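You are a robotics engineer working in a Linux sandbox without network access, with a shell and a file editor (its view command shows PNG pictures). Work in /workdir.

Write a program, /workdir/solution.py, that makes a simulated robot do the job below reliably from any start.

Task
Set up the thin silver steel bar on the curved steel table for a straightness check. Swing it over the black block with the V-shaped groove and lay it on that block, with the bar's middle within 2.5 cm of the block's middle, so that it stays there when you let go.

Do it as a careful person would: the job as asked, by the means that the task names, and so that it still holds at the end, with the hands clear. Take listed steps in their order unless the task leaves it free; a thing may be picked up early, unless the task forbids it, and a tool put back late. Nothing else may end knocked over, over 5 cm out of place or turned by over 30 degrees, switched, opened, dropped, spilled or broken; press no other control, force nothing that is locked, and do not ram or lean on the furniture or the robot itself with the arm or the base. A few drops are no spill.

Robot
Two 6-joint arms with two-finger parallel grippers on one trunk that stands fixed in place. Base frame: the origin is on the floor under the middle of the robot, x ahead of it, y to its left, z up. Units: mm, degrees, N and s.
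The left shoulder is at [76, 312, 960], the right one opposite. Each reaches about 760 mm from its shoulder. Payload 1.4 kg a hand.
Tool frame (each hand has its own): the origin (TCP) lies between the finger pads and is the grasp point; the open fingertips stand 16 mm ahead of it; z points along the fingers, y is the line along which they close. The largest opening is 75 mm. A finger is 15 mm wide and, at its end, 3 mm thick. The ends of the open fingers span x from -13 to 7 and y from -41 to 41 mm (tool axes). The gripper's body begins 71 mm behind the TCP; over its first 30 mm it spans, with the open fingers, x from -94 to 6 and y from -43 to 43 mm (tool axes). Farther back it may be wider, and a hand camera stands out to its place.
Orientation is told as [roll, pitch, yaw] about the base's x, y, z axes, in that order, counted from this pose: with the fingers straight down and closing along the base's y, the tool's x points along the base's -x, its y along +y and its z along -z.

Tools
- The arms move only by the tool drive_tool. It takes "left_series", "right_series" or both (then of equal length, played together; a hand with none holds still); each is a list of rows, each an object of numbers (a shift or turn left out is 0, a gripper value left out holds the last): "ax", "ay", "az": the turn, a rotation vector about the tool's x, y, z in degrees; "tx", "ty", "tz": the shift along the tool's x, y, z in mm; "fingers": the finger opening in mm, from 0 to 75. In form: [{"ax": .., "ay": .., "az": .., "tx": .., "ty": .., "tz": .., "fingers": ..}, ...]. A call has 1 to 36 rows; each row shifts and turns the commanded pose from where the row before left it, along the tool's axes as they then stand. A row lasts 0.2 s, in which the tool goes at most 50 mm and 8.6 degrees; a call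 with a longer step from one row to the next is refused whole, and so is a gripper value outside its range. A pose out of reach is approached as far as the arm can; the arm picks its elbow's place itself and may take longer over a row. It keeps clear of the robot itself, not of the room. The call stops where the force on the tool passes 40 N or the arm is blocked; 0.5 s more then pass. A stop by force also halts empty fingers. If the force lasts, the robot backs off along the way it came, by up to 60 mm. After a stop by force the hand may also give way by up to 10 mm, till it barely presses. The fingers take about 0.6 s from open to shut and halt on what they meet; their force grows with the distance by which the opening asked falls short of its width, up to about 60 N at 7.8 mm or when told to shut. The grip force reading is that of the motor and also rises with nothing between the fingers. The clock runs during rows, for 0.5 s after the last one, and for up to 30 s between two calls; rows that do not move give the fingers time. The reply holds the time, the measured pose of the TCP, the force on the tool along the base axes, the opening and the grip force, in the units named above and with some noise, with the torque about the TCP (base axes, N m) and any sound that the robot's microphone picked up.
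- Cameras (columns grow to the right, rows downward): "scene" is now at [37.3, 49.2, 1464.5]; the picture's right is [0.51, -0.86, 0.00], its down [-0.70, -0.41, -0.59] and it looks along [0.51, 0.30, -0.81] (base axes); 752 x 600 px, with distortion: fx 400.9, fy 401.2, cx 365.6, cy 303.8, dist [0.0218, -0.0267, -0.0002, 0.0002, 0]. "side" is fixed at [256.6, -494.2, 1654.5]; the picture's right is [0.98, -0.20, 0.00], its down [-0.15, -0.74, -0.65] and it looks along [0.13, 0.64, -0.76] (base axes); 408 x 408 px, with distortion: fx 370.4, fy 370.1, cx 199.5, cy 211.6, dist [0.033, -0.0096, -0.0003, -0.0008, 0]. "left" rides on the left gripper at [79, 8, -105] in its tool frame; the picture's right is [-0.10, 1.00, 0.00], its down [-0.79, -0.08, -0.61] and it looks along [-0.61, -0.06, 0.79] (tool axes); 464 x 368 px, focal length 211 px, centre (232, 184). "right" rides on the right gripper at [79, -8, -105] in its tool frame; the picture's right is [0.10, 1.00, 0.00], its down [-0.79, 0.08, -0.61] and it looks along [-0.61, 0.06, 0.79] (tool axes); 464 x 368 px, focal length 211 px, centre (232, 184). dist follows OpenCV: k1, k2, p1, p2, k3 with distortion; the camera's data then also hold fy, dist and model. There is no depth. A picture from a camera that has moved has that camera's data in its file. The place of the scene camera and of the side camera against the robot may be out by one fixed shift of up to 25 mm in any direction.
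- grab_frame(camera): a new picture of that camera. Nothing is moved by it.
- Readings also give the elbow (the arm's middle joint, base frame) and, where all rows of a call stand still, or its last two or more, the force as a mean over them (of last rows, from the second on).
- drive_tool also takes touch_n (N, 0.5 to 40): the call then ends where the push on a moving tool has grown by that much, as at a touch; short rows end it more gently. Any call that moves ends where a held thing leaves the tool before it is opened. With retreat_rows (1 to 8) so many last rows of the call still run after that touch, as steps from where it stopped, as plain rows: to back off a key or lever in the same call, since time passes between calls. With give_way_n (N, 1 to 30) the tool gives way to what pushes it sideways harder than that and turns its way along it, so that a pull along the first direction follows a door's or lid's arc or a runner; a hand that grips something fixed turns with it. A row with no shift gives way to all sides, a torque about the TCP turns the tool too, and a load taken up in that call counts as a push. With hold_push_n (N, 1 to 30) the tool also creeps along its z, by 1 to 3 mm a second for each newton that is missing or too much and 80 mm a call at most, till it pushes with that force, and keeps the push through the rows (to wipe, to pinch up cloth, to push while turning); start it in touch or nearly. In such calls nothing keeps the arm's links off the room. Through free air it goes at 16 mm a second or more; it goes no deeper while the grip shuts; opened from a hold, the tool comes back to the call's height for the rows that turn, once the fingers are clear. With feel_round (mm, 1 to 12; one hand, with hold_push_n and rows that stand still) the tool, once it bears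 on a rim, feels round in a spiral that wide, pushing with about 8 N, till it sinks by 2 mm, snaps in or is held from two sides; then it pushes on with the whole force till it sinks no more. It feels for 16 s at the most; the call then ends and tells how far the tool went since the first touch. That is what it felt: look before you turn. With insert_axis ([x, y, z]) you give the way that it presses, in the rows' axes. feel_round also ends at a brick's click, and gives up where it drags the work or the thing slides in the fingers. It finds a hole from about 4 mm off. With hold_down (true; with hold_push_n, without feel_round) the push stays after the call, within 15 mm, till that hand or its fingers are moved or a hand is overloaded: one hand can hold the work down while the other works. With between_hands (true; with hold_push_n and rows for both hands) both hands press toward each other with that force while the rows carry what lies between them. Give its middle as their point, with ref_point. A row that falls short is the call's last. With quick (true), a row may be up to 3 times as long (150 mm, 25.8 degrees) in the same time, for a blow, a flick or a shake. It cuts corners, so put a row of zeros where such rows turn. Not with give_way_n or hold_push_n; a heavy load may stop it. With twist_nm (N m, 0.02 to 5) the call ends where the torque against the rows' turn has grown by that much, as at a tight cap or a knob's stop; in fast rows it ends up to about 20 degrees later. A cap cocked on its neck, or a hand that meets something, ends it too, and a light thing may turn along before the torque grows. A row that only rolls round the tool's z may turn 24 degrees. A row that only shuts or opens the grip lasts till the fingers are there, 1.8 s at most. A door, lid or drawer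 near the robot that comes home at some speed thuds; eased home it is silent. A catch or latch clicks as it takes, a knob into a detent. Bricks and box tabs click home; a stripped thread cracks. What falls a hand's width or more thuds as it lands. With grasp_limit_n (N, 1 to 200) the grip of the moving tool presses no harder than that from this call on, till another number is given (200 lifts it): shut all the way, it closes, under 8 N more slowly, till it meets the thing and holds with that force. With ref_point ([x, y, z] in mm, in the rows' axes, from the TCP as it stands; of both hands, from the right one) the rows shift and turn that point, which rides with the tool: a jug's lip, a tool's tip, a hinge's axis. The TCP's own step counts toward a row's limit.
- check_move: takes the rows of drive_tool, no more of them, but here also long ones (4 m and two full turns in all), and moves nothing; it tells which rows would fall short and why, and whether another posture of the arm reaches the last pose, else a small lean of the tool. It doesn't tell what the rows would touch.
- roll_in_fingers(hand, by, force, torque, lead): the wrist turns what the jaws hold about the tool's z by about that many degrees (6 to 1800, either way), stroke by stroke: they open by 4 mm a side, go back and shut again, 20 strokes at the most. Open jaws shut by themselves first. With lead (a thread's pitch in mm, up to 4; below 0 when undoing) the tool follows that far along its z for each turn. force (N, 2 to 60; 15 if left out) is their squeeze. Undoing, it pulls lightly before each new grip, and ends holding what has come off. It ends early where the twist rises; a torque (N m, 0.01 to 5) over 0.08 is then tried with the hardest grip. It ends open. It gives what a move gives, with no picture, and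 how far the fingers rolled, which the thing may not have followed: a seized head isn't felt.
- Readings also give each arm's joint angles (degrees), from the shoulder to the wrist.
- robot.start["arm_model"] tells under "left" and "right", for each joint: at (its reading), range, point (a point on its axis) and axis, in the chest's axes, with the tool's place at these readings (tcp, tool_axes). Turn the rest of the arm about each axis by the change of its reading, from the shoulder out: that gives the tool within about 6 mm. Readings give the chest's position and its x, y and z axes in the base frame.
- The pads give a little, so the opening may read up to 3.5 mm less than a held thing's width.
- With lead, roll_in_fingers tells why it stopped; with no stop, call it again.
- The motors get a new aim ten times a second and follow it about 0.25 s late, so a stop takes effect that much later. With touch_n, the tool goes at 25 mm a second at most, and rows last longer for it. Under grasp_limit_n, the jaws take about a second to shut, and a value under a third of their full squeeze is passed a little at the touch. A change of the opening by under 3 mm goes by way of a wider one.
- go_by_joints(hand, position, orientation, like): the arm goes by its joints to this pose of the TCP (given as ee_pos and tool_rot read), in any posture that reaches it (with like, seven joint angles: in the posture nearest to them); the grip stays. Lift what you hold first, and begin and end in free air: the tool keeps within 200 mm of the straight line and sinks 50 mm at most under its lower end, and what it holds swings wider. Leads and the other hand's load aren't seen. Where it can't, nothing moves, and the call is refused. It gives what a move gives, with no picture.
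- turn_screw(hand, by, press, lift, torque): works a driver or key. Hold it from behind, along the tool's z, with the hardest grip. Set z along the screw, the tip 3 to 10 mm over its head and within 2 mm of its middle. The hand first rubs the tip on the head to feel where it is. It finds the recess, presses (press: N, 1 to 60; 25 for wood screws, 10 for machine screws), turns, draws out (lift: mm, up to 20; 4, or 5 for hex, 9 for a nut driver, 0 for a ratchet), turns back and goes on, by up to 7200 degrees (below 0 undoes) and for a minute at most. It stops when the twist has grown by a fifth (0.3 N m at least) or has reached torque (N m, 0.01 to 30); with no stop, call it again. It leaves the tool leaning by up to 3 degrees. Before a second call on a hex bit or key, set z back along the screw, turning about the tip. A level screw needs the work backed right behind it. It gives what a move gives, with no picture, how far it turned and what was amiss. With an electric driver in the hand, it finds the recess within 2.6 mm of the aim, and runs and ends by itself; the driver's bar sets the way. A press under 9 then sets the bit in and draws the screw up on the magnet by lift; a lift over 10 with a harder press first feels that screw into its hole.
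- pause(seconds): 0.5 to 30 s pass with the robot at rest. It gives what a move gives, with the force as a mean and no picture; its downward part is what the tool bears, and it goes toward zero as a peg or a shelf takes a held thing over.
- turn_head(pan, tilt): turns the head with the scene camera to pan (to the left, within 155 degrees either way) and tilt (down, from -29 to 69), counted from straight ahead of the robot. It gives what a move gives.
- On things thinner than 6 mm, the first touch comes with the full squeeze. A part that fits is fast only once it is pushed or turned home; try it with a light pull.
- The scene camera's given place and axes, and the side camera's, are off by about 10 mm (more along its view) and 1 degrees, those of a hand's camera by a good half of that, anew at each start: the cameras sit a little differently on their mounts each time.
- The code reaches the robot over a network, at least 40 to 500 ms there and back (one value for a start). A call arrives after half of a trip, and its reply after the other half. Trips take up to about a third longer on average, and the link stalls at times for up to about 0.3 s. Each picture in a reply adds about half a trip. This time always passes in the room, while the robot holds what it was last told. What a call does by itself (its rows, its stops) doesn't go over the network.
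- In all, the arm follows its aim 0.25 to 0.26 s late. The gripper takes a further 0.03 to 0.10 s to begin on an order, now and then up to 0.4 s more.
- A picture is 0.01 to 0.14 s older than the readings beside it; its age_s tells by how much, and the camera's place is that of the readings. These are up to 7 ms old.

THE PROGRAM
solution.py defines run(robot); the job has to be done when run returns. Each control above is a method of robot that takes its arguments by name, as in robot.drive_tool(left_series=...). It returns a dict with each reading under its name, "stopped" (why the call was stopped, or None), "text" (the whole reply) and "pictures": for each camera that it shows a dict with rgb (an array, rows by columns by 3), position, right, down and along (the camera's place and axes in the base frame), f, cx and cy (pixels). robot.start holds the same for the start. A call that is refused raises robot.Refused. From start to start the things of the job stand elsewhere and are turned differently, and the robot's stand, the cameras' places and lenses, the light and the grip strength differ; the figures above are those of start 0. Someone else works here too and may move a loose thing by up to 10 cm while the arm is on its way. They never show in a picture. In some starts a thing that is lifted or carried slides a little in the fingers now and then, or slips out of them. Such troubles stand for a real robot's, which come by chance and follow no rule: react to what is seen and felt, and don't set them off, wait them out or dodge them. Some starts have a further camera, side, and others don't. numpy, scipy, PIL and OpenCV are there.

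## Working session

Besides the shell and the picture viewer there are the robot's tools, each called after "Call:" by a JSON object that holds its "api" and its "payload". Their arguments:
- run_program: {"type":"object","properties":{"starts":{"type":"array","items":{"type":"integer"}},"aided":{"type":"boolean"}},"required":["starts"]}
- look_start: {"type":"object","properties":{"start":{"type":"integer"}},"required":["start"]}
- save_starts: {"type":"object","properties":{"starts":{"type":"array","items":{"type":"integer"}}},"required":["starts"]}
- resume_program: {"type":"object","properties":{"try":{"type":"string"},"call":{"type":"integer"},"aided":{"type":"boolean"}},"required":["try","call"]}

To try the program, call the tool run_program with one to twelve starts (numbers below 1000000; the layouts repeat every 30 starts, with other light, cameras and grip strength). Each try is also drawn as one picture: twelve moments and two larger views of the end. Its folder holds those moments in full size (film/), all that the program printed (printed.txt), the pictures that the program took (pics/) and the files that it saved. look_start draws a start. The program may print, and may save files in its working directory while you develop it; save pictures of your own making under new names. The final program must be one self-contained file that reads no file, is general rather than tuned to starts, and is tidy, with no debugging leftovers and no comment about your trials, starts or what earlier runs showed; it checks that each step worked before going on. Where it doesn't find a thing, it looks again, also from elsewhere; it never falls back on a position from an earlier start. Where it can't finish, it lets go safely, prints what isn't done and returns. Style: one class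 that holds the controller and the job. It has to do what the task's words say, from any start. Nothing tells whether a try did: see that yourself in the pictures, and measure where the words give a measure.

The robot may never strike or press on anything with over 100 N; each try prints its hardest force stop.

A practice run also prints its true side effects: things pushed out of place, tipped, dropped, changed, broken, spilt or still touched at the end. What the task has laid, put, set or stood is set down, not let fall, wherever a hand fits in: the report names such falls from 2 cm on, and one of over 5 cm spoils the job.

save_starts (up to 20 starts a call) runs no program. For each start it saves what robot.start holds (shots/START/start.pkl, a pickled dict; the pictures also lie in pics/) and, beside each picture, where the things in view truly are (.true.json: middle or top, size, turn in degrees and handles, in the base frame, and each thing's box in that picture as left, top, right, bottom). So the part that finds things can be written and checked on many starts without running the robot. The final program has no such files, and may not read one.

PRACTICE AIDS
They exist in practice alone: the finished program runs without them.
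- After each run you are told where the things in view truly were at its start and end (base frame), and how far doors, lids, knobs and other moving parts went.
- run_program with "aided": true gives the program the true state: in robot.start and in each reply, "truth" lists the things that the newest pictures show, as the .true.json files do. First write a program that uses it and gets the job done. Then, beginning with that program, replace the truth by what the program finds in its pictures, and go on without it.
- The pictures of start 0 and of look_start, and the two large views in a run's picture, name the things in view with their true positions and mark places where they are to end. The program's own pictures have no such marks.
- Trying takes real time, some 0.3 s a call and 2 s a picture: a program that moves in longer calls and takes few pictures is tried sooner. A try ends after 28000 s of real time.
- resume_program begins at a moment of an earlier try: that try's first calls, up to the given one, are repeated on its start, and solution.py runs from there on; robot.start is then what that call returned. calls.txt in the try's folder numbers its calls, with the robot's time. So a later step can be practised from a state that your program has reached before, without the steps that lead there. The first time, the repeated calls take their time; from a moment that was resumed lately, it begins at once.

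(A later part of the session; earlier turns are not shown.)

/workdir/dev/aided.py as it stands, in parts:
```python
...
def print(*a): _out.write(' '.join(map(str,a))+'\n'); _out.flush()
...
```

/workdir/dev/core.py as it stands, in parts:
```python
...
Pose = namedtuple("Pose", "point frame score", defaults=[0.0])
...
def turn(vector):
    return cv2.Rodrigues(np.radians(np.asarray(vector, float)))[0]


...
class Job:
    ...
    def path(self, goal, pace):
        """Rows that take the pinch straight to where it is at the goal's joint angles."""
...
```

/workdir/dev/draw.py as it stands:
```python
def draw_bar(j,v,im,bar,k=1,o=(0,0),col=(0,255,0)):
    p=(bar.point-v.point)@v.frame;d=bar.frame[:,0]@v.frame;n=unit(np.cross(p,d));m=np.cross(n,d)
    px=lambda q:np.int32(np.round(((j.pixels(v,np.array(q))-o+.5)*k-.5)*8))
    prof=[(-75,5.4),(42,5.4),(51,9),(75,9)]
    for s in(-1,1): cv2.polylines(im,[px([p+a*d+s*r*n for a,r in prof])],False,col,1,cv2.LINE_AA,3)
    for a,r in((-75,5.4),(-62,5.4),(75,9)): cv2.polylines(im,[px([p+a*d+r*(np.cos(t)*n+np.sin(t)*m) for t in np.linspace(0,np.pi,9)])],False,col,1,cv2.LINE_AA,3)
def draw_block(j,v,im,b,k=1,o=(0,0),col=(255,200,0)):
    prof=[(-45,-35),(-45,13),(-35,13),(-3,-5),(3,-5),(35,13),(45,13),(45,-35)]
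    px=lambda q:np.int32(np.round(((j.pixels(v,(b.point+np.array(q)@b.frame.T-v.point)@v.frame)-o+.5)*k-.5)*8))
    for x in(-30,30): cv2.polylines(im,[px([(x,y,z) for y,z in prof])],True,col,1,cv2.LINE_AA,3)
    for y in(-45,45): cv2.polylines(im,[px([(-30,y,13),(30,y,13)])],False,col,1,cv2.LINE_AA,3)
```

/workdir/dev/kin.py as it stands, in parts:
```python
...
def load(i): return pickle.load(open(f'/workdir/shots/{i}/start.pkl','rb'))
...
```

```bash
cd /workdir; sed -n 420,900p dev/core.py
```

```text
        for view in self.overviews():
            guess = self.fit(view, self.block_score, seat, (130, 240, 15, 0, 0, 50), 3, count=70000)
            if guess.score > BLOCK_SEEN:
                self.bar = self.bar or self.spot_bar(view)
                self.look_at(guess.point)
                if self.see_block(self.view(), guess):
                    self.learn_tilt()
                    return True
        return False

    def learn_tilt(self):
        """The block stands level, so the tilt at which it is seen is the error of the arm's readings."""
        pinch = self.hand().point
        righting = turn(np.degrees(np.cross(self.block.frame[:, 2], UP)))
        self.arm_tilt = turn_vector(righting @ self.tilt_at(pinch)) @ self.arm_plane(pinch)
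        self.block = Pose(pinch + righting @ (self.block.point - pinch), righting @ self.block.frame)

    def bar_places(self):
        """Where to look for the bar, the likeliest place first."""
        if self.bar is not None:
            yield self.bar.point
        for bar in filter(None, map(self.spot_bar, self.overviews())):
            yield bar.point
        for step in (0, 0, 0), (-100, 120, 0), (-100, -120, 0):
            yield self.block.point + step
        for step in (0, 0, 0), (-40, 200, 0):
            yield TABLE.point + step

    def look_for_bar(self, place, swing):
        """A picture of the place, with the block and the best match of a bar in it."""
        place = np.r_[place[:2], self.table_level()]
        self.look_at(place, swing)
        view = self.view()
        bars = [self.search_bar(view, place, (100, 100, 10, 0, 3, 400), plain=0.5, strict=True)]
        view.block = self.fit_block(view, self.block)
        if view.block.score > BLOCK_SEEN and np.linalg.norm(place - self.block.point) < 200:
            self.block = view.block
            if self.home is not None:
                bars.append(self.search_bar(view, self.block.point, (45, 45, 12, 0, 12, 400), plain=0.2, strict=True))
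        view.bar = best(bar._replace(score=bar.score - 0.2 * self.is_cut_off(view, bar)) for bar in bars)
        return view

    def find_bar(self):
        """Finds the bar with the hand camera, from several sides where in doubt or where it is by the block."""
        for place in self.bar_places():
            views = []
            for swing in SWINGS:
                views.append(self.look_for_bar(place, swing))
                bar = best(view.bar for view in views)
                if bar.score > BAR_SURE and not self.is_by_block(bar):
                    break
            if bar.score > BAR_LIKELY:
                self.bar = self.triangulate(bar, views) if self.is_by_block(bar) else bar
                return True
        return False

    def triangulate(self, bar, views):
        """The bar as the two best of the pictures show it, each put in register by the block in it."""
        views = [view for view in views if view.block.score > BLOCK_SEEN]
        for view in views:
            twist = self.block.frame @ view.block.frame.T
            view.point, view.frame = self.block.point + twist @ (view.point - view.block.point), twist @ view.frame

        def score(_, point, frame, blur):
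            return np.sort([self.bar_score(view, np.float32((point - view.point) @ view.frame),
                                           np.float32(view.frame.T @ frame), blur, strict=True)
                            for view in views], axis=0)[-2:].mean(0)

        if len(views) < 2:
            return bar
        return best(self.fit(Pose(np.zeros(3), np.eye(3)), score, guess, (14, 14, 14, 0, 12, 14), 3, count=20000)
                    for guess in (bar, turned_round(bar)))

    def table_level(self):
        """The height of the bar's axis when it lies on the table."""
        return self.block.point[2] - SEAT_HEIGHT + BAR_HEIGHT

    # ---- The arm ----

    def gap(self):
        return self.reading["left_finger_gap"]

    def angles(self):
        return np.array(self.reading["left_joint angles"])[self.joints]

    def arm_plane(self, point):
        return level_frame(point - self.pivots[0])

    def tilt_at(self, point):
        return turn(self.arm_plane(point) @ self.arm_tilt)

    def read_hand(self):
        tool = Rotation.from_euler("xyz", self.reading["left_tool_rot"], degrees=True).as_matrix() @ TOOL_DOWN
        return Pose(np.array(self.reading["left_ee_pos"]) + tool @ PINCH, tool)

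    def hand(self):
        """The pinch point, and the tool's axes put right by the arm's tilt."""
        pinch, tool, _ = self.read_hand()
        return Pose(pinch, self.tilt_at(pinch) @ tool)

    def forward(self, angles):
        """The pinch point and the tool's axes at these joint angles."""
        frame, shift = np.eye(3), np.zeros(3)
        for pivot, axis, change in zip(self.pivots, self.axes, angles - self.rest_angles):
            shift = shift + frame @ pivot
            frame = frame @ turn(axis * change)
            shift = shift - frame @ pivot
        tool = frame @ self.rest.frame
        return frame @ self.rest.point + shift + tool @ PINCH, tool

    def solve(self, point, tool, slack, angles=None):
        """Joint angles that come nearest to a read pose, and the squared miss in units of the slack."""
        heading = level_frame(np.cross(tool[:, 1], UP))
        if angles is None:
            outward = self.arm_plane(point)
            ahead = heading[:, 0] @ outward
            bearing, yaw = np.degrees(np.arctan2([outward[1, 0], ahead[1]], [outward[0, 0], ahead[0]]))
            angles = np.array([-bearing, 30, 70, 60, 90, yaw])

        def miss(angles):
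            pinch, frame = self.forward(angles)
            return np.r_[(point - pinch) @ heading, turn_vector(tool @ frame.T) @ heading] / slack

        result = least_squares(miss, np.clip(angles, self.low, self.high), bounds=(self.low, self.high),
                               ftol=1e-3, xtol=1e-4, gtol=1e-3, max_nfev=40)
        return result.x, 2 * result.cost

    def drive(self, rows, **options):
        """Plays the rows and tells whether they ran to their end."""
        for first in range(0, len(rows), 36):
            self.reading = self.robot.drive_tool(left_series=rows[first:first + 36], **options)
            if self.held is not None and self.gap() < 4:
                self.bar, self.held = self.carried(), None
                return False
            if self.reading["stopped"]:
                return False
        return True

    def path(self, goal, pace):
        """Rows that take the pinch straight to where it is at the goal's joint angles."""
        begin, (pinch, tool, _) = self.angles(), self.read_hand()
        origin, way = pinch, self.forward(goal)[0] - pinch
        count = int(max(np.linalg.norm(way) / pace, np.abs(goal - begin).max() / 5, 1)) + 1
        rows = []
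        for share in np.arange(1, count + 1) / count:
            angles = begin + share * (goal - begin)
            angles, _ = self.solve(origin + share * way, self.forward(angles)[1], (0.3, 0.3, 0.3, 5, 5, 2), angles)
            next_pinch, next_tool = self.forward(angles)
            shift = (next_pinch - pinch - (next_tool - tool) @ PINCH) @ tool
            twist = turn_vector(tool.T @ next_tool)
            parts = int(max(np.linalg.norm(shift) / 45, np.linalg.norm(twist) / 8)) + 1
            for part in range(parts):
                values = np.r_[shift @ turn(twist * part / parts), twist] / parts
                rows.append(dict(zip(("tx", "ty", "tz", "ax", "ay", "az"), values.tolist())))
            pinch, tool = next_pinch, next_tool
        return rows

    def move(self, point, tool, slack=LOOSE, pace=20, tolerance=12):
        """Brings the pinch to the point, making up for sag; False if it was stopped or lost the bar."""
        tool = self.tilt_at(point).T @ tool
        holding = self.held is not None
        for _ in range(3):
            goal = min((self.solve(point, tool, slack, start) for start in (self.angles(), None)),
                       key=lambda solution: round(solution[1]))[0]
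            arrived = self.drive(self.path(goal, pace) + [{}] * 3)
            if holding and self.held is None:
                return False
            if arrived and np.linalg.norm(self.forward(goal)[0] - self.hand().point) < tolerance:
                break
            if 69 < self.angles()[3] < goal[3] - 4:  # the wrist has met its end stop early
                self.high[3] = self.angles()[3] - 2
            elif not arrived:
                break
        return arrived

    def press(self, lowest):
        """Sinks gently until something bears the hand; False if nothing does above the lowest height."""
        while (room := self.hand().point[2] - lowest) > 0:
            pinch, tool, _ = self.hand()
            rows = [{}] * int(np.clip(room / 3.5, 2, 8))
            if not self.drive(rows, hold_push_n=2, insert_axis=(-tool[2]).tolist()):
                break
            if pinch[2] - self.hand().point[2] < 3:
                return True
        return False

    def set_fingers(self, opening):
        self.drive([{"fingers": opening}])

    def rise(self, height=60):
        """Lifts the hand straight up to this height over the bar's seat, if it is lower."""
        pinch, tool, _ = self.hand()
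        seat = TABLE.point[2] + SEAT_HEIGHT if self.block is None else self.block.point[2]
        lack = seat + height - pinch[2]
        return lack < 15 or self.move(pinch + lack * UP, tool, (1, 1, 0.5, 10, 4, 3), pace=15, tolerance=15)

    def look_at(self, point, swing=0):
        """Holds the hand camera over the point, looking outward from the robot."""
        self.rise()
        if self.held is None and self.gap() < 70:
            self.set_fingers(75)
        ahead = turn(swing * UP) @ self.arm_plane(point)[:, 0]
        self.move(point - 70 * ahead + 115 * UP, leaning_tool(ahead, 22), (8, 4, 1, 10, 6, 6), tolerance=30)

    def park(self):
        self.rise()
        point = self.rest.point + 50 * UP
        self.move(point, leaning_tool(self.arm_plane(point)[:, 0], 20), tolerance=30)

    # ---- The job ----

    def hold(self, bar):
        pinch, tool, _ = self.hand()
        ahead = unit(bar.frame[:, 0] @ tool * [1, 0, 1])
        self.held = Pose((bar.point - pinch) @ tool * [1, 0, 1],
                         np.column_stack([ahead, [0, 1, 0], np.cross(ahead, [0, 1, 0])]))

    def carried(self):
        pinch, tool, _ = self.hand()
        return Pose(pinch + tool @ self.held.point, tool @ self.held.frame)

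    def intrusion(self, pinch, tool, opening):
        """How deep the fingers, the gripper's body or the hand camera would reach into the block."""
        half = opening / 2
        parts = [(79, 8, -113, 27)] + [(x, side * y, z, size) for side in (-1, 1) for x, y, z, size in (
            (0, half + 2, 0, 9), (-9, half + 2, 0, 9), (-6, half + 4, -22, 13), (-12, half + 12, -55, 20),
            (-15, 35, -90, 24))]
        parts = np.array(parts, float)
        x, y, z = np.abs((pinch + parts[:, :3] @ tool.T - self.block.point) @ self.block.frame + SEAT_HEIGHT * UP).T
        outside = np.maximum([x - 30, y - 45, z - np.interp(y, [3, 35], [30, 48])], 0)
        return max((parts[:, 3] - np.linalg.norm(outside, axis=0)).max(), 0)

    def strain(self, point, tool, slack):
        return self.solve(point, self.tilt_at(point).T @ tool, slack)[1]

    def is_by_block(self, bar):
        """Whether a bar that was lifted before has come down so near the block that it may rest on it."""
        return self.home is not None and distance(bar, self.block) < NEAR_BLOCK

    def is_raised(self):
        """Whether the bar lies on the block or leans on it, rather than flat on the table."""
        return self.is_by_block(self.bar) and self.bar.point[2] > self.table_level() + 10

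    def bar_axis(self):
        """The bar's direction, taken as level unless it rests on the block."""
        return unit(self.bar.frame[:, 0] * [1, 1, self.is_raised()])

    def grasp_pose(self, way, lean, station, up):
        """The hand's pose over a station of the bar, which is counted that way from its middle."""
        ahead = toward(self.bar_axis(), way)
        return self.bar.point + station * ahead + up * UP, leaning_tool(ahead, lean)

    def best_station(self):
        """The grasp nearest to the bar's middle that keeps its near end in the hand camera's picture."""
        return min(self.camera_shift[0] - 3, 0)

    def plan_grasp(self):
        """The way, lean, station and opening at which the bar is best taken and then laid, or None."""
        plans = []
        axis, groove = self.bar_axis(), level_frame(self.block.frame[:, 0])[:, 0]
        back, up = APPROACH[-1]
        for way, lean, shift in product((axis, -axis), (10, 18, 25, 30, 34, 38), range(-48, 37, 12)):
            station = self.best_station() + shift
            point, tool = self.grasp_pose(way, lean, station, 0)
            if not -60 < station * (way @ axis) < 36 or tool[2, 2] > -0.78:  # off the shaft, or the camera too low
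                continue
            poses = [(point, tool), self.grasp_pose(way, lean, station + 8, 0),
                     self.grasp_pose(way, lean, min(station, self.best_station()) - back, up)]
            cost = ((lean - 25) / (9 if lean > 25 else 15)) ** 2 + (shift / (10 if shift > 0 else 14)) ** 2
            cost += sum(20 for missed in self.missed if np.linalg.norm((point - missed)[:2]) < 12)
            crowding, opening = min((max(self.intrusion(*pose, opening) for pose in poses) ** 2 / 3
                                     + (42 - opening) / 6, opening) for opening in (42, 28))
            plans.append((cost + crowding, way, lean, station, opening))
        chosen, least = None, np.inf
        for cost, way, lean, station, opening in sorted(plans, key=lambda plan: plan[0]):
            if cost > least:
                break
            strain = self.strain(*self.grasp_pose(way, lean, station, 0), AT_BAR)
            cost += strain
            if not self.is_raised():
                cost += min(self.strain(self.block.point + station * ahead + 15 * UP,
                                        leaning_tool(ahead, lean), AT_BLOCK) for ahead in (groove, -groove))
            if strain < 100 and cost < least:
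                chosen, least = (way, lean, station, opening), cost
        return chosen

    def follow_bar(self):
        """Measures the bar anew from close by; False unless it is seen whole, about where it was."""
        view = self.view()
        if self.is_by_block(self.bar):  # the bar may be dim or hidden here, so the block guides the hand
            block = self.fit_block(view, self.block)
            if block.score > BLOCK_SEEN and distance(block, self.block) < 25:
                self.bar, self.block = self.bar._replace(point=self.bar.point + block.point - self.block.point), block
            self.bar = self.fit_bar(view, self.bar, (3, 5, 1.5, 0, 1, 2)) or self.bar
            return True
        before = self.bar._replace(frame=frame_along(self.bar_axis()))
        bar = self.fit_bar(view, before, (14, 9, 8, 0, 3, 4))
        if bar is None:
            return False
        self.bar = bar
        return not self.is_cut_off(view, bar) and distance(bar, before) < 25 and bar.point[2] > self.table_level() - 25

    def hover(self, point, tool, opening, **options):
        """Moves the empty hand to the pose, or as much over it as it takes to keep clear of the block."""
        while self.intrusion(point, tool, opening) > 0:
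            point = point + 3 * UP
        return self.move(point, tool, **options)

    def approach(self, way, lean, station, opening):
        """Closes in on the bar, looking at it after each step, until the fingers stand over the station."""
        self.set_fingers(opening)
        for back, up in APPROACH:
            pose = self.grasp_pose(way, lean, min(station, self.best_station()) - back, up)
            if not self.hover(*pose, opening, slack=LOOSE if up > 30 else AT_BAR) or not self.follow_bar():
                return False
        return self.hover(*self.grasp_pose(way, lean, station, 22), opening, slack=AT_BAR, tolerance=opening / 6)

    def straddle(self, point):
        """Lowers the fingers on both sides of the bar, down to the table unless the bar is raised."""
        lowest = point[2] + (2 if self.is_raised() else -40)
        borne = self.press(lowest)
        if borne and (distance(self.bar, self.block) < NEAR_BLOCK or abs(self.hand().frame[2, 1]) > 0.1):
            self.set_fingers(20)  # only one finger may have touched, and narrower they get lower
            borne = self.press(lowest)
        return borne or self.is_raised()

    def pick(self, way, lean, station, opening):
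        """Takes the bar and lifts it; True if it is held."""
        if not self.approach(way, lean, station, opening):
            return False
        point = self.grasp_pose(way, lean, station, 0)[0]
        if self.straddle(point):
            self.set_fingers(0)
        if not 6 < self.gap() < 14:
            self.missed.append(point)
            self.set_fingers(26)
            return False
        pinch, axis = self.hand().point, self.bar_axis()
        if not self.is_raised():
            axis = axis + 0.03 * UP  # the socket props up its end
        self.station = (pinch - self.bar.point) @ axis
        self.hold(Pose(pinch - self.station * axis, frame_along(axis)))
        self.home = self.home or Pose(self.carried().point, level_frame(way))
        self.missed = []
        self.rise()
        return self.held is not None

    def holding_pose(self, point, ahead):
        """The hand's pose that has the held bar's middle at the point, the fingers leaning ahead along it."""
        socket = self.held.frame[:, 0]
        tool = leaning_tool(ahead, np.degrees(np.arcsin(-np.sign(socket[0]) * socket[2])))
        return point - tool @ self.held.point, tool

    def lay_pose(self, way, back, up):
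        """The hand's pose that has the held bar along the groove, back and up from its seat."""
        groove = toward(self.block.frame[:, 0], way)
        back -= np.sign(self.held.frame[0, 0]) * SOCKET_BIAS
        return self.holding_pose(self.block.point - back * groove + up * UP, groove)

    def lay_error(self, way):
        """The held bar's place against its seat: that way along the groove, across and up."""
        point, tool = self.lay_pose(way, 0, 0)
        offset = self.carried().point - (point + tool @ self.held.point)
        return offset @ frame_along(toward(self.block.frame[:, 0], way))

    def follow_block(self):
        """Measures the block and the held bar anew; False if the block is no longer where it was."""
        view = self.view()
        self.see_held_bar(view)
        block = self.fit_block(view, self.block)
        if block.score < BLOCK_KEPT or distance(block, self.block) > 25:
            return False
        self.block = block
        return True

    def seat_bar(self):
        """Swings the bar over the block and lowers it into the groove; True once it rests there."""
        groove = self.block.frame[:, 0]
        way = min((groove, -groove), key=lambda way: self.strain(*self.lay_pose(way, 0, 15), AT_BLOCK)
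                  + 0.3 * way @ self.hand().frame[:, 0])
        for back, up in (25, 60), (self.drift, 28), (self.drift, 22), (self.drift, 22):
            if not self.move(*self.lay_pose(way, back, up), AT_BLOCK) or not self.follow_block():
                return False
            along, across, _ = self.lay_error(way)
            if up < 30 and abs(along + back) < 4 and abs(across) < 4:
                break
        if not self.press(self.hand().point[2] - 50) or not self.follow_block():
            return False
        error = self.lay_error(way)
        self.drift = np.clip(error[0] - along, -5, 12)
        return (np.abs(error) < SEAT_TOLERANCE).all()

    def let_go(self):
        self.bar, self.held = self.carried(), None
        self.set_fingers(26)
        self.rise()

    def lay(self):
        """Lays the held bar on the block; True if it was let go there."""
        for _ in range(5):
            if self.seat_bar():
                self.let_go()
                return True
            if self.held is None or not self.rise():
                break
            if not self.see_block(self.view(), self.block) and not self.find_block():
                break
            if self.held is None:
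                break
        self.put_back()
        return False

    def put_back(self):
        """Sets a bar that is still held down where it first lay."""
        place, frame, _ = self.home
        for up in (95, 30):
            if self.held is not None and self.rise():
                self.see_held_bar(self.view())
                self.move(*self.holding_pose(place + up * UP, frame[:, 0]), AT_BAR)
        if self.held is not None:
            self.press(place[2] - 40)
        if self.held is not None:
            self.let_go()

    def bar_is_laid(self):
        """Whether the bar is seen lying in the groove, near enough to the block's middle."""
        for swing in (0, 35):
            self.look_at(self.block.point - 25 * UP, swing)
            view = self.view()
            if self.see_block(view, self.block):
                seat = self.block._replace(frame=frame_along(toward(self.block.frame[:, 0], self.bar.frame[:, 0])))
                bar = self.fit_bar(view, seat, (25, 1.5, 2, 0, 1.5, 1))
                if bar is not None and distance(bar, self.block) < ALLOWED_OFFSET:
                    return True
        return False

    def work(self):
        """Does the job; returns what kept it from that, or None."""
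        if not self.find_block():
            return "the block was not found"
        for _ in range(ATTEMPTS):
            if not self.find_bar():
                return "the bar was not found"
            plan = self.plan_grasp()
            if plan is None:
                return "the bar is out of reach"
            if not self.pick(*plan):
                continue
            if self.is_raised():  # such a hold is too uncertain to lay the bar by
                self.put_back()
            elif self.lay() and self.bar_is_laid():
                return None
        return "it could not be taken and laid in %d attempts" % ATTEMPTS

    def run(self):
        try:
            trouble = self.work()
        except self.robot.Refused as refusal:
            trouble = "the robot refused a call: %s" % refusal
        try:
            if self.held is not None:
                self.put_back()
            self.park()
        except self.robot.Refused as refusal:
            print("The hand is not parked: %s" % refusal)
        print("The bar lies on the block." if trouble is None else "The bar is not laid on the block: %s." % trouble)


def run(robot):
    Job(robot).run()
```

```bash
cd /workdir; cat dev/tail.py dev/mk.sh dev/heldset.py dev/heldvar.py dev/heldvar_extra.py; ls runs | tail -30; ls runs/013_start103; cat runs/013_start103/trace.txt
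```

```text
# ================= development only =================
import pickle, time, functools
_out = open('trace.txt', 'w')
def log(*a): _out.write(' '.join(map(str, a)) + '\n'); _out.flush()
np.set_printoptions(precision=0, suppress=True, linewidth=200)
def r(x, n=0): return ('[' + ' '.join('%.*f' % (n, v) for v in np.ravel(x)) + ']')
def yp(f): return 'yaw %.0f pitch %.0f' % (np.degrees(np.arctan2(f[1, 0], f[0, 0])), np.degrees(np.arcsin(f[2, 0])))
class Rec:
    def __init__(s, robot): s._r = robot; s.start = robot.start; s.Refused = robot.Refused; s.calls = []; s.truth = {}; s.note(robot.start)
    def note(s, reply):
        for t in reply.get('truth') or []: s.truth[t['name']] = t
    def __getattr__(s, name):
        def call(**kw):
            reply = getattr(s._r, name)(**kw); s.calls.append((name, kw, reply)); s.note(reply); s.last = reply
            if reply.get('stopped'): log('      !! STOP', name, reply['stopped'])
            for l in reply['text'].split('\n'):
                if 'out of reach' in l or l.startswith('sound'): log('      !!', l[:200])
            return reply
        return call
class Dev(Job):
    depth = 0; tiles = None
    def say(s, *a): log('  ' * s.depth + ' '.join(map(str, a)))
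    def view(s, camera='left'):
        v = Job.view(s, camera); v.rgb = s.robot.last['pictures'][camera]['rgb'].copy(); v.camera = camera
        p = s.robot.last['pictures'][camera]
        if 'dist' in p: v.rgb = cv2.undistort(v.rgb, np.array([[v.focal, 0, v.centre[0]], [0, v.focal, v.centre[1]], [0, 0, 1]]), np.array(p['dist']))
        v.n = len(s.tiles or []); v.fits = []; s.tiles = (s.tiles or []) + [SimpleNamespace(**{k: x for k, x in vars(v).items() if k not in ('shade', 'slope', 'tint', 'clutter')})]
        b, k = s.robot.truth.get('extension bar'), s.robot.truth.get('vee block')
        s.say('VIEW', v.n, camera, 'call', len(s.robot.calls), 't', s.robot.last.get('t'), *(['| T bar', r(b['centre']), round((b['yaw'] + 360) % 360 - 180), round(b['tilt'])] if b else []), *(['block', r(k['centre']), round(k['yaw'] + 90)] if k else []))
        return v
    def fit(s, view, score, guess, spread, first_blur, **kw):
        t = time.time(); p = Job.fit(s, view, score, guess, spread, first_blur, **kw)
        name = getattr(score, 'func', score).__name__[:-6] or 'joint'
        s.say('  fit', name, spread, '%.2f' % p.score, r(p.point), yp(p.frame), 'moved', r((p.point - guess.point) @ guess.frame), '%.1fs' % (time.time() - t))
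        if hasattr(view, 'fits'): view.fits.append((name, p))
        return p
    def move(s, point, tool, slack=LOOSE, **kw):
        n = len(s.robot.calls); ok = Job.move(s, point, tool, slack, **kw); h = s.hand()
        s.say('move', r(point), 'err', r(h.point - point), r(turn_vector(h.frame @ tool.T)), 'q', r(s.angles()), 'calls', len(s.robot.calls) - n, ok)
        return ok
    def sheet(s):
        ims = []
        for v in s.tiles or []:
            im = np.ascontiguousarray(np.uint8(255 * (v.rgb[..., ::-1] / 255.) ** 0.7))
            for name, p in v.fits:
                good = p.score > (0.6 if name == 'bar' else 0.42)
                if name == 'bar': draw_bar(s, v, im, p, col=(0, 255, 0) if good else (0, 0, 255))
                if name == 'block': draw_block(s, v, im, p, col=(255, 200, 0) if good else (0, 0, 255))
            im = cv2.resize(im, (464, 368), interpolation=cv2.INTER_AREA)
            cv2.putText(im, '%d ' % v.n + ' '.join('%s%.2f' % (n[:2], p.score) for n, p in v.fits), (4, 16), 0, .5, (0, 255, 255), 1, cv2.LINE_AA); ims.append(im)
        for k in range(0, len(ims), 16):
            part = ims[k:k + 16]; part += [ims[0] * 0] * (-len(part) % 4)
            cv2.imwrite('sheet%d.png' % (k // 16), np.vstack([np.hstack(part[i:i + 4]) for i in range(0, len(part), 4)]))
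def _wrap(name, extra=None):
    f = getattr(Job, name)
    def g(s, *a, **k):
        s.say('>', name, *[x if np.isscalar(x) else '' for x in a]); s.depth += 1
        try: res = f(s, *a, **k)
        finally: s.depth -= 1
        s.say('<', name, res, extra(s) if extra else ''); return res
    setattr(Dev, name, g)
def _held(s): return '' if s.held is None else 'held %s pitch %.0f gap %.1f' % (r(s.held.point), np.degrees(np.arcsin(s.held.frame[2, 0])), s.gap())
for _n in ('approach', 'straddle', 'find_bar', 'plan_grasp', 'lay', 'put_back', 'bar_is_laid', 'work'): _wrap(_n)
_wrap('find_block', lambda s: 'shift %s tilt %s' % (r(s.camera_shift), r(s.arm_tilt, 1)))
_wrap('pick', _held); _wrap('press', lambda s: r(s.hand().point) + r(s.reading['left_wrist_force']))
_wrap('follow_block', lambda s: _held(s) + (' err ' + r(s.lay_error(-s.hand().frame[:, 0])) if s.held is not None else '')); _wrap('seat_bar')
ATTEMPTS = 8
def run(robot):
    rec = Rec(robot); j = Dev(rec)
    try: j.run()
    finally:
        j.sheet(); pickle.dump((rec.start, rec.calls), open('calls.pkl', 'wb'))
#!/bin/bash
cd /workdir; cat dev/core.py dev/draw.py dev/tail.py $@ > solution.py; python3 -c "import ast;ast.parse(open('solution.py').read())"
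import sys,re; sys.path.insert(0,'/workdir/dev')
from rec import *
A=lambda s:np.array(s.split(),float)
def frame(yaw,pitch): return turn([0,0,float(yaw)])@turn([0,-float(pitch),0])
out=[]
for d in sorted(sum([glob.glob('/workdir/runs/%s_*'%p) for p in sys.argv[2:]],[])):
    try: L=open(d+'/trace.txt').read(); st,calls=pickle.load(open(d+'/calls.pkl','rb'))
    except Exception: continue
    m=re.search(r'shift \[(.*?)\] tilt \[(.*?)\]',L)
    if not m: continue
    shift,tilt=A(m[1]),A(m[2])
    grabs=[];last=st
    for nm,kw,r in calls:
        if nm=='grab_frame': grabs.append((r['pictures'][kw['camera']],{k:v for k,v in last.items() if k not in('pictures','text','truth')}))
        else: last=r
    seq=None
    for m in re.finditer(r'VIEW (\d+) left.*?T bar \[(.*?)\] (\S+) (\S+) block \[(.*?)\] (\S+)\n\s+fit bar \(\d+, 1.2.*?\) (\S+) \[(.*?)\] yaw (\S+) pitch (\S+) moved \[(.*?)\].*\n(?:\s+fit block \(.*?\) (\S+) \[(.*?)\] yaw (\S+) pitch (\S+))?',L):
        n=int(m[1]);f=frame(m[9],m[10])
        v=dict(n=n,pic=grabs[n][0],reading=grabs[n][1],tbar=Pose(A(m[2]),frame(m[3],0)),tblock=A(m[5]),old=Pose(A(m[8]),f,float(m[7])),block=m[12] and Pose(A(m[13]),frame(m[14],m[15]),float(m[12])))
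        if not m[12]:
            seq=dict(d=d.split('/')[-1],shift=shift,tilt=tilt,prior=Pose(A(m[8])-f@A(m[11]),frame(m[9],1.7)),views=[v]);out.append(seq)
        elif seq and len(seq['views'])<6: seq['views'].append(v)
out=[s for s in out if len(s['views'])>1]
for s in out:
    for v in s['views']: v['pic']={k:x for k,x in v['pic'].items()}
pickle.dump(out,open(sys.argv[1],'wb'));print(len(out),sum(len(s['views']) for s in out))
import sys,inspect,textwrap; sys.path.insert(0,'/workdir/dev')
from rec import *
from kin import load
cv2.setNumThreads(1)
S=pickle.load(open('/tmp/held.pkl','rb'))
src=textwrap.dedent(inspect.getsource(Job.bar_score))
V={}
exec(open('/workdir/dev/heldvar_extra.py').read())
for name in sys.argv[1:]:
    s_=src;reps,anchor,spread=V[name]
    for a,b in reps: assert a in s_,a; s_=s_.replace(a,b)
    ns=dict(vars(core));exec(s_,ns);Job.bar_score=ns['bar_score']
    j=Job(Fake(load(0)));res={};hard={}
    for i,s in enumerate(S):
        if s['d'] in('007_start37','007_start43','010_start64','010_start77','010_start73'): continue
        j.arm_tilt=s['tilt'];j.camera_shift=s['shift']+1e-6;j.reading=s['views'][0]['reading'];e=[]
        p=s['prior'];j.hold(p if p.frame[:,0]@s['views'][0]['tbar'].frame[:,0]>0 else turned_round(p));h0=j.held
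        j.station=-h0.point@h0.frame[:,0];core.IN_HAND=spread
        for v in s['views'][anchor:5]:
            j.reading=v['reading'];j.robot.pic=v['pic'];j.see_held_bar(j.view())
            if v['block']: a=v['tbar'].frame[:,0];e.append((v['tbar'].point-v['tblock'])@a-(j.carried().point-v['block'].point)@a)
        (hard if s['d'] in('007_start42','009_start71','010_start79','009_start65','009_start64') else res)['%s.%d'%(s['d'].replace('_start','/'),i)]=np.array(e)
    al=np.concatenate(list(res.values()))
    print(name,'mean %.1f sd %.1f n>5: %d/%d'%(al.mean(),al.std(),(abs(al)>5).sum(),len(al)),' '.join('%s%s'%(k,x) for k,x in res.items() if abs(x).max()>6),'\n    HARD',' '.join('%s%s'%(k,x) for k,x in hard.items()),flush=True)
V['a']=([],0,(8,1.2,2.5,0,3,.7));V['b']=([],1,(8,1.2,2.5,0,3,.7));V['c']=([],0,(6,1.2,2.5,0,3,.7));V['d']=([],1,(6,1.2,2.5,0,3,.7))011_start74
011_start76
011_start77
011_start78
011_start79
011_start91
012_start100
012_start101
012_start102
012_start91
012_start92
012_start93
012_start94
012_start95
012_start96
012_start97
012_start98
012_start99
013_start103
013_start104
013_start105
013_start106
013_start107
013_start108
013_start109
013_start121
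013_start122
013_start125
013_start91
013_start94
calls.pkl
calls.txt
film
film.png
pics
printed.txt
sheet0.png
solution.py
trace.txt
> work
  > find_block
    VIEW 0 scene call 1 t None | T bar [569 351 954] -30 0 block [504 176 969] 47
      fit block (130, 240, 15, 0, 0, 50) 0.67 [506 149 977] yaw 48 pitch 0 moved [-14 -51 -3] 13.1s
      fit bar (140, 240, 15, 0, 0, 400) 0.76 [568 322 952] yaw -29 pitch 0 moved [48 122 -1] 2.4s
    move [439 172 1092] err [-2 2 1] [-2 -7 0] q [19 16 60 75 90 0] calls 1 True
      fit finger (8, 5, 8, 0, 0, 0) 0.64 [442 178 1093] yaw 161 pitch -29 moved [-2 5 9] 1.9s
    VIEW 1 left call 3 t None | T bar [569 351 954] -30 0 block [504 176 969] 47
      fit block (15, 15, 15, 5, 5, 6) 0.56 [515 165 994] yaw 47 pitch 1 moved [18 3 17] 3.9s
  < find_block True shift [2 -5 -9] tilt [0.6 4.2 0.0]
  > find_bar
    move [498 319 1076] err [0 -4 0] [-0 -3 -1] q [-2 25 51 74 89 -0] calls 1 True
    VIEW 2 left call 5 t None | T bar [569 351 954] -30 0 block [504 176 969] 47
      fit bar (100, 100, 10, 0, 3, 400) 0.98 [578 356 957] yaw -31 pitch 1 moved [11 35 -5] 7.5s
      fit block (15, 15, 15, 5, 5, 6) 0.57 [508 178 981] yaw 46 pitch 1 moved [7 8 -7] 5.9s
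  < find_bar True 
  > plan_grasp
  < plan_grasp (array([ 1., -1.,  0.]), 25, np.float64(-0.8535961472392799), 42) 
  > pick  25 -0.8535961472392799 42
    > approach  25 -0.8535961472392799 42
      move [542 379 1032] err [0 0 1] [2 -2 0] q [-12 38 42 75 74 -40] calls 1 True
      VIEW 3 left call 8 t None | T bar [569 351 954] -30 0 block [504 176 969] 47
        fit bar (14, 9, 8, 0, 3, 4) 1.03 [574 357 959] yaw -31 pitch 2 moved [-4 -2 2] 4.5s
        fit bar (14, 9, 8, 0, 3, 4) 0.86 [586 351 956] yaw 148 pitch -2 moved [-9 1 -1] 5.5s
      move [552 370 1001] err [-1 4 2] [1 -0 -0] q [-11 40 45 72 73 -39] calls 1 True
      VIEW 4 left call 10 t None | T bar [569 351 954] -30 0 block [504 176 969] 47
        fit bar (14, 9, 8, 0, 3, 4) 1.03 [579 351 953] yaw -31 pitch 3 moved [8 -3 -6] 5.7s
        fit bar (14, 9, 8, 0, 3, 4) 0.84 [574 353 958] yaw 151 pitch -4 moved [-3 4 -1] 5.0s
      move [568 358 977] err [-0 -1 -1] [-1 0 -0] q [-9 43 46 67 73 -38] calls 1 True
      VIEW 5 left call 12 t None | T bar [569 351 954] -30 0 block [504 176 969] 47
        fit bar (14, 9, 8, 0, 3, 4) 1.05 [584 348 948] yaw -32 pitch 5 moved [6 -0 -5] 4.8s
        fit bar (14, 9, 8, 0, 3, 4) 0.88 [582 347 957] yaw 150 pitch -1 moved [-4 2 3] 3.2s
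      move [583 348 970] err [-1 -1 -2] [-0 0 -0] q [-8 47 41 68 73 -36] calls 1 True
    < approach True 
    > straddle 
      > press 908.1028058427406
      < press True [585 347 964][5 1 8]
    < straddle True 
    move [588 350 1041] err [-1 -2 -3] [8 -7 -1] q [-5 40 40 66 82 -38] calls 2 True
  < pick True held [2 0 -1] pitch 24 gap 10.3
  > lay
    > seat_bar
      move [486 155 1041] err [1 0 1] [-4 -6 -0] q [22 26 58 75 111 66] calls 1 True
      > follow_block
        VIEW 6 left call 20 t None | T bar [477 154 1031] 46 23 block [504 176 969] 47
          fit bar (8, 1.2, 2.5, 0, 3, 0.7) 0.65 [480 148 1037] yaw 45 pitch 2 moved [-8 -0 -4] 4.7s
          fit block (15, 15, 15, 5, 5, 6) 0.46 [509 171 986] yaw 46 pitch 2 moved [-4 -6 5] 6.8s
      < follow_block True held [11 -0 -1] pitch 25 gap 10.3 err [-27 5 52]
      move [508 170 1019] err [-1 -1 7] [-3 -4 0] q [20 32 53 75 112 64] calls 1 True
      > follow_block
        VIEW 7 left call 22 t None | T bar [497 164 1016] 46 21 block [504 176 969] 47
          fit bar (8, 1.2, 2.5, 0, 3, 0.7) 0.70 [500 161 1021] yaw 46 pitch 2 moved [-9 -0 -1] 3.5s
          fit block (15, 15, 15, 5, 5, 6) 0.47 [507 174 987] yaw 46 pitch 2 moved [1 3 0] 4.9s
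      < follow_block True held [12 -0 -0] pitch 25 gap 10.3 err [-5 -4 35]
      move [507 173 1013] err [-0 -1 1] [-2 -2 -0] q [20 32 54 75 113 64] calls 1 True
      > follow_block
        VIEW 8 left call 24 t None | T bar [496 167 1005] 46 19 block [504 176 969] 47
          fit bar (8, 1.2, 2.5, 0, 3, 0.7) 0.65 [490 156 1010] yaw 46 pitch 5 moved [-21 0 1] 1.3s
          fit block (15, 15, 15, 5, 5, 6) 0.48 [507 174 986] yaw 46 pitch 1 moved [-0 0 -1] 1.6s
      < follow_block True held [23 0 -7] pitch 22 gap 10.3 err [-16 -1 25]
      move [515 183 1010] err [-0 3 -2] [-2 -3 1] q [17 34 53 74 109 62] calls 1 True
      > follow_block
        VIEW 9 left call 26 t None | T bar [504 180 1000] 46 21 block [504 176 969] 47
          fit bar (8, 1.2, 2.5, 0, 3, 0.7) 0.69 [499 169 1004] yaw 46 pitch 2 moved [-20 -0 -1] 4.7s
          fit block (15, 15, 15, 5, 5, 6) 0.51 [507 174 985] yaw 46 pitch 1 moved [-0 -0 -0] 3.3s
      < follow_block True held [22 -0 -6] pitch 21 gap 10.3 err [0 2 19]
      > press 958.3329623435773
      < press True [517 184 997][5 -2 6]
      > follow_block
        VIEW 10 left call 29 t None | T bar [506 179 989] 46 21 block [504 176 969] 47
          fit bar (8, 1.2, 2.5, 0, 3, 0.7) 0.70 [503 168 993] yaw 46 pitch 3 moved [-19 0 -1] 3.8s
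          fit block (15, 15, 15, 5, 5, 6) 0.52 [507 174 985] yaw 46 pitch 1 moved [0 0 0] 4.1s
      < follow_block True held [22 0 -5] pitch 21 gap 10.3 err [2 -1 7]
    < seat_bar True 
    move [519 184 1045] err [1 -1 -10] [-2 -2 -0] q [16 32 50 74 107 61] calls 1 True
  < lay True 
  > bar_is_laid
    move [440 193 1075] err [1 1 1] [0 0 0] q [15 17 62 75 90 0] calls 1 True
    VIEW 11 left call 34 t None | T bar [506 179 983] 46 22 block [504 176 969] 47
      fit block (15, 15, 15, 5, 5, 6) 0.49 [510 171 985] yaw 47 pitch -0 moved [-1 -4 -0] 3.0s
      fit block (75, 75, 18, 4, 4, 50) 0.49 [510 171 985] yaw 47 pitch -0 moved [-1 -4 -1] 10.3s
      fit bar (25, 1.5, 2, 0, 1.5, 1) 0.93 [513 172 989] yaw 46 pitch 2 moved [3 -2 4] 4.2s
      fit bar (25, 1.5, 2, 0, 1.5, 1) 0.75 [513 171 988] yaw -134 pitch -3 moved [-3 2 3] 5.2s
  < bar_is_laid True 
< work None 
move [242 464 1083] err [1 1 -0] [2 -3 -0] q [-43 -17 95 74 88 -1] calls 1 True
```

View /workdir/runs/013_start103/sheet0.png

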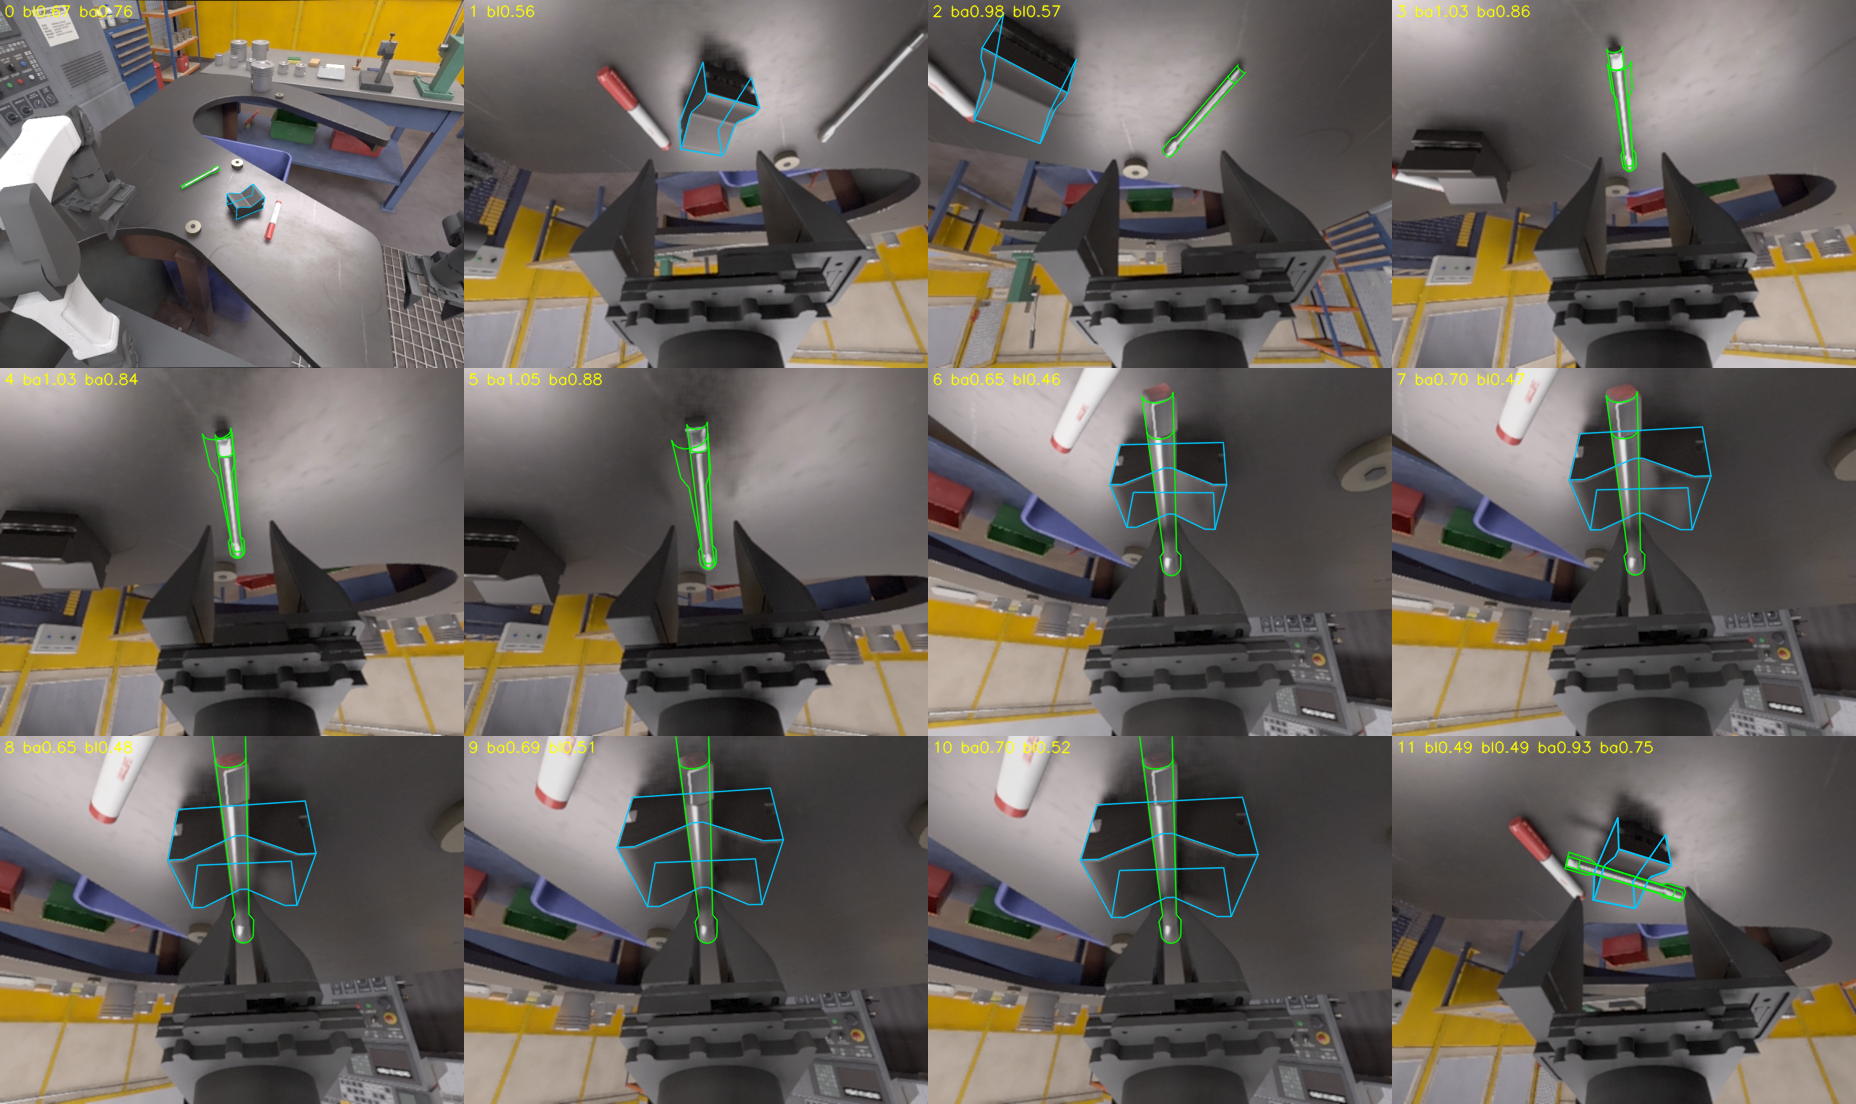

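```bash
cd /workdir; cat dev/rec.py; cat > dev/heldset.py <<'EOF'
import sys,re; sys.path.insert(0,'/workdir/dev')
from rec import *
A=lambda s:np.array(s.split(),float)
def frame(yaw,pitch): return turn([0,0,float(yaw)])@turn([0,-float(pitch),0])
out=[]
for d in sorted(sum([glob.glob('/workdir/runs/%s_*'%p) for p in sys.argv[2:]],[])):
    try: L=open(d+'/trace.txt').read(); st,calls=pickle.load(open(d+'/calls.pkl','rb'))
    except Exception: continue
    m=re.search(r'shift \[(.*?)\] tilt \[(.*?)\]',L)
    if not m: continue
    new=int(d.split('/')[-1][:3])>=13
    shift,tilt=A(m[1]),A(m[2])
    grabs=[];last=st
    for nm,kw,r in calls:
        if nm=='grab_frame': grabs.append((r['pictures'][kw['camera']],{k:v for k,v in last.items() if k not in('pictures','text','truth')}))
        else: last=r
    seq=None;lastpick=None
    for m in re.finditer(r'VIEW (\d+) left.*?T bar \[(.*?)\] (\S+) (\S+) block \[(.*?)\] (\S+)\n\s+fit bar \(\d+, 1.2.*?\) (\S+) \[(.*?)\] yaw (\S+) pitch (\S+) moved \[(.*?)\].*\n(?:\s+fit block \(.*?\) (\S+) \[(.*?)\] yaw (\S+) pitch (\S+))?',L):
        n=int(m[1]);f=frame(m[9],m[10])
        v=dict(n=n,pic=grabs[n][0],reading=grabs[n][1],tbar=Pose(A(m[2]),frame(m[3],0)),tblock=A(m[5]),old=Pose(A(m[8]),f,float(m[7])),block=m[12] and Pose(A(m[13]),frame(m[14],m[15]),float(m[12])))
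        pick=L.rfind('< pick True',0,m.start())
        if (pick!=lastpick) if new else not m[12]:
            lastpick=pick
            seq=dict(d=d.split('/')[-1],shift=shift,tilt=tilt,prior=Pose(A(m[8])-f@A(m[11]),frame(m[9],1.7) if not new else f),views=[v]*(1+new));out.append(seq)
        elif seq and len(seq['views'])<6: seq['views'].append(v)
out=[s for s in out if len(s['views'])>1]
for s in out:
    for v in s['views']: v['pic']={k:x for k,x in v['pic'].items()}
pickle.dump(out,open(sys.argv[1],'wb'));print(len(out),sum(len(s['views']) for s in out))
EOF
python3 dev/heldset.py /tmp/held.pkl 007 008 009 010 011 012 013; grep -h "fit bar (8" runs/013_*/trace.txt | sed 's/.*) \(0\.[0-9]*\).*moved \(\[.*\]\).*/\1 \2/' | tr '\n' ';'
```

```text
import sys,time,glob,pickle; sys.path.insert(0,'/workdir/dev')
import numpy as np,cv2
import core
from core import *
exec(open('/workdir/dev/draw.py').read())
np.set_printoptions(precision=0,suppress=True,linewidth=200)
class Fake:
    def __init__(s,start): s.start=start
    def grab_frame(s,camera): return {'pictures':{camera:s.pic}}
def views(d,limit=30,cams=('left',)):
    """yields job, view, truth bar, truth block, index"""
    start,calls=pickle.load(open(d+'/calls.pkl','rb')); j=Job(Fake(start)); T={t['name']:t for t in start.get('truth',[])}; n=-1
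    for name,kw,rep in calls:
        for t in rep.get('truth') or []: T[t['name']]=t
        if name!='grab_frame': j.reading=rep; continue
        n+=1
        if n>=limit: break
        cam=kw['camera']
        if cam not in cams: continue
        j.robot.pic=rep['pictures'][cam]; v=j.view(cam); v.rgb=j.robot.pic['rgb']; v.camera=cam
        b,k=T.get('extension bar'),T.get('vee block')
        yield j,v,b and Pose(np.array(b['centre'],float),turn([0,0,b['yaw']+180])),k and Pose(np.array(k['centre'])+11*UP,turn([0,0,k['yaw']+90])),n
def px(j,v,p): return j.pixels(v,(p-v.point)@v.frame)
def img(v): return np.ascontiguousarray(np.uint8(255*(v.rgb[...,::-1]/255.)**0.7))
def sheet(ims,name,cols=4):
    ims=ims+[ims[0]*0]*(-len(ims)%cols); cv2.imwrite(name,np.vstack([np.hstack(ims[i:i+cols]) for i in range(0,len(ims),cols)]))
def cand_view(j,c):
    j.robot.pic=c['pic'];j.camera_shift=np.ones(3);j.reading=j.robot.start;v=j.view('left');v.point,v.frame=c['vp'];v.rgb=c['pic']['rgb'];return v
def show(cs,name,label):
    from kin import load
    j=Job(Fake(load(0)));ims=[]
    for c in cs:
        v=cand_view(j,c);im=img(v);draw_bar(j,v,im,c['pose']);cv2.putText(im,'%s/%d %s %s'%(c['d'],c['n'],c['k'],label(c)),(4,270),0,.5,(0,255,255),1,cv2.LINE_AA);ims.append(im[:280])
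    sheet(ims,name)
85 396
0.65 [-8 -0 -4];0.70 [-9 -0 -1];0.65 [-21 0 1];0.69 [-20 -0 -1];0.70 [-19 0 -1];0.87 [-5 0 -3];0.90 [-6 0 1];0.91 [-6 0 0];0.76 [-3 0 -2];0.78 [-0 0 -1];0.81 [-1 0 0];0.80 [-7 0 -2];0.84 [-7 -0 -0];0.90 [-7 -0 -0];0.93 [-9 0 -3];0.94 [-9 -0 -1];0.91 [-8 -0 -1];0.91 [-8 -0 -3];0.94 [-8 -1 -1];0.97 [-7 -0 -0];0.82 [-7 1 -2];0.79 [-6 1 -0];0.89 [-7 1 0];0.64 [1 -1 -5];0.68 [2 -1 -0];0.71 [-1 -1 1];0.76 [2 -0 -3];0.86 [1 -0 0];0.86 [1 -0 -0];0.87 [1 -0 -0];0.76 [1 -0 -4];0.77 [2 -1 2];0.82 [6 -1 -2];0.80 [4 -1 -2];0.77 [2 -1 4];0.82 [5 -1 -4];0.86 [5 -1 -0];0.84 [6 -1 0];0.80 [4 -1 1];0.80 [6 -1 1];0.83 [5 -2 0];0.74 [1 -1 3];0.78 [1 -1 -0];0.86 [1 -0 1];0.69 [3 -1 -5];0.73 [3 -1 -0];0.76 [5 -1 -1];0.94 [-6 1 -3];0.91 [-6 0 0];0.92 [-6 0 -1];
```

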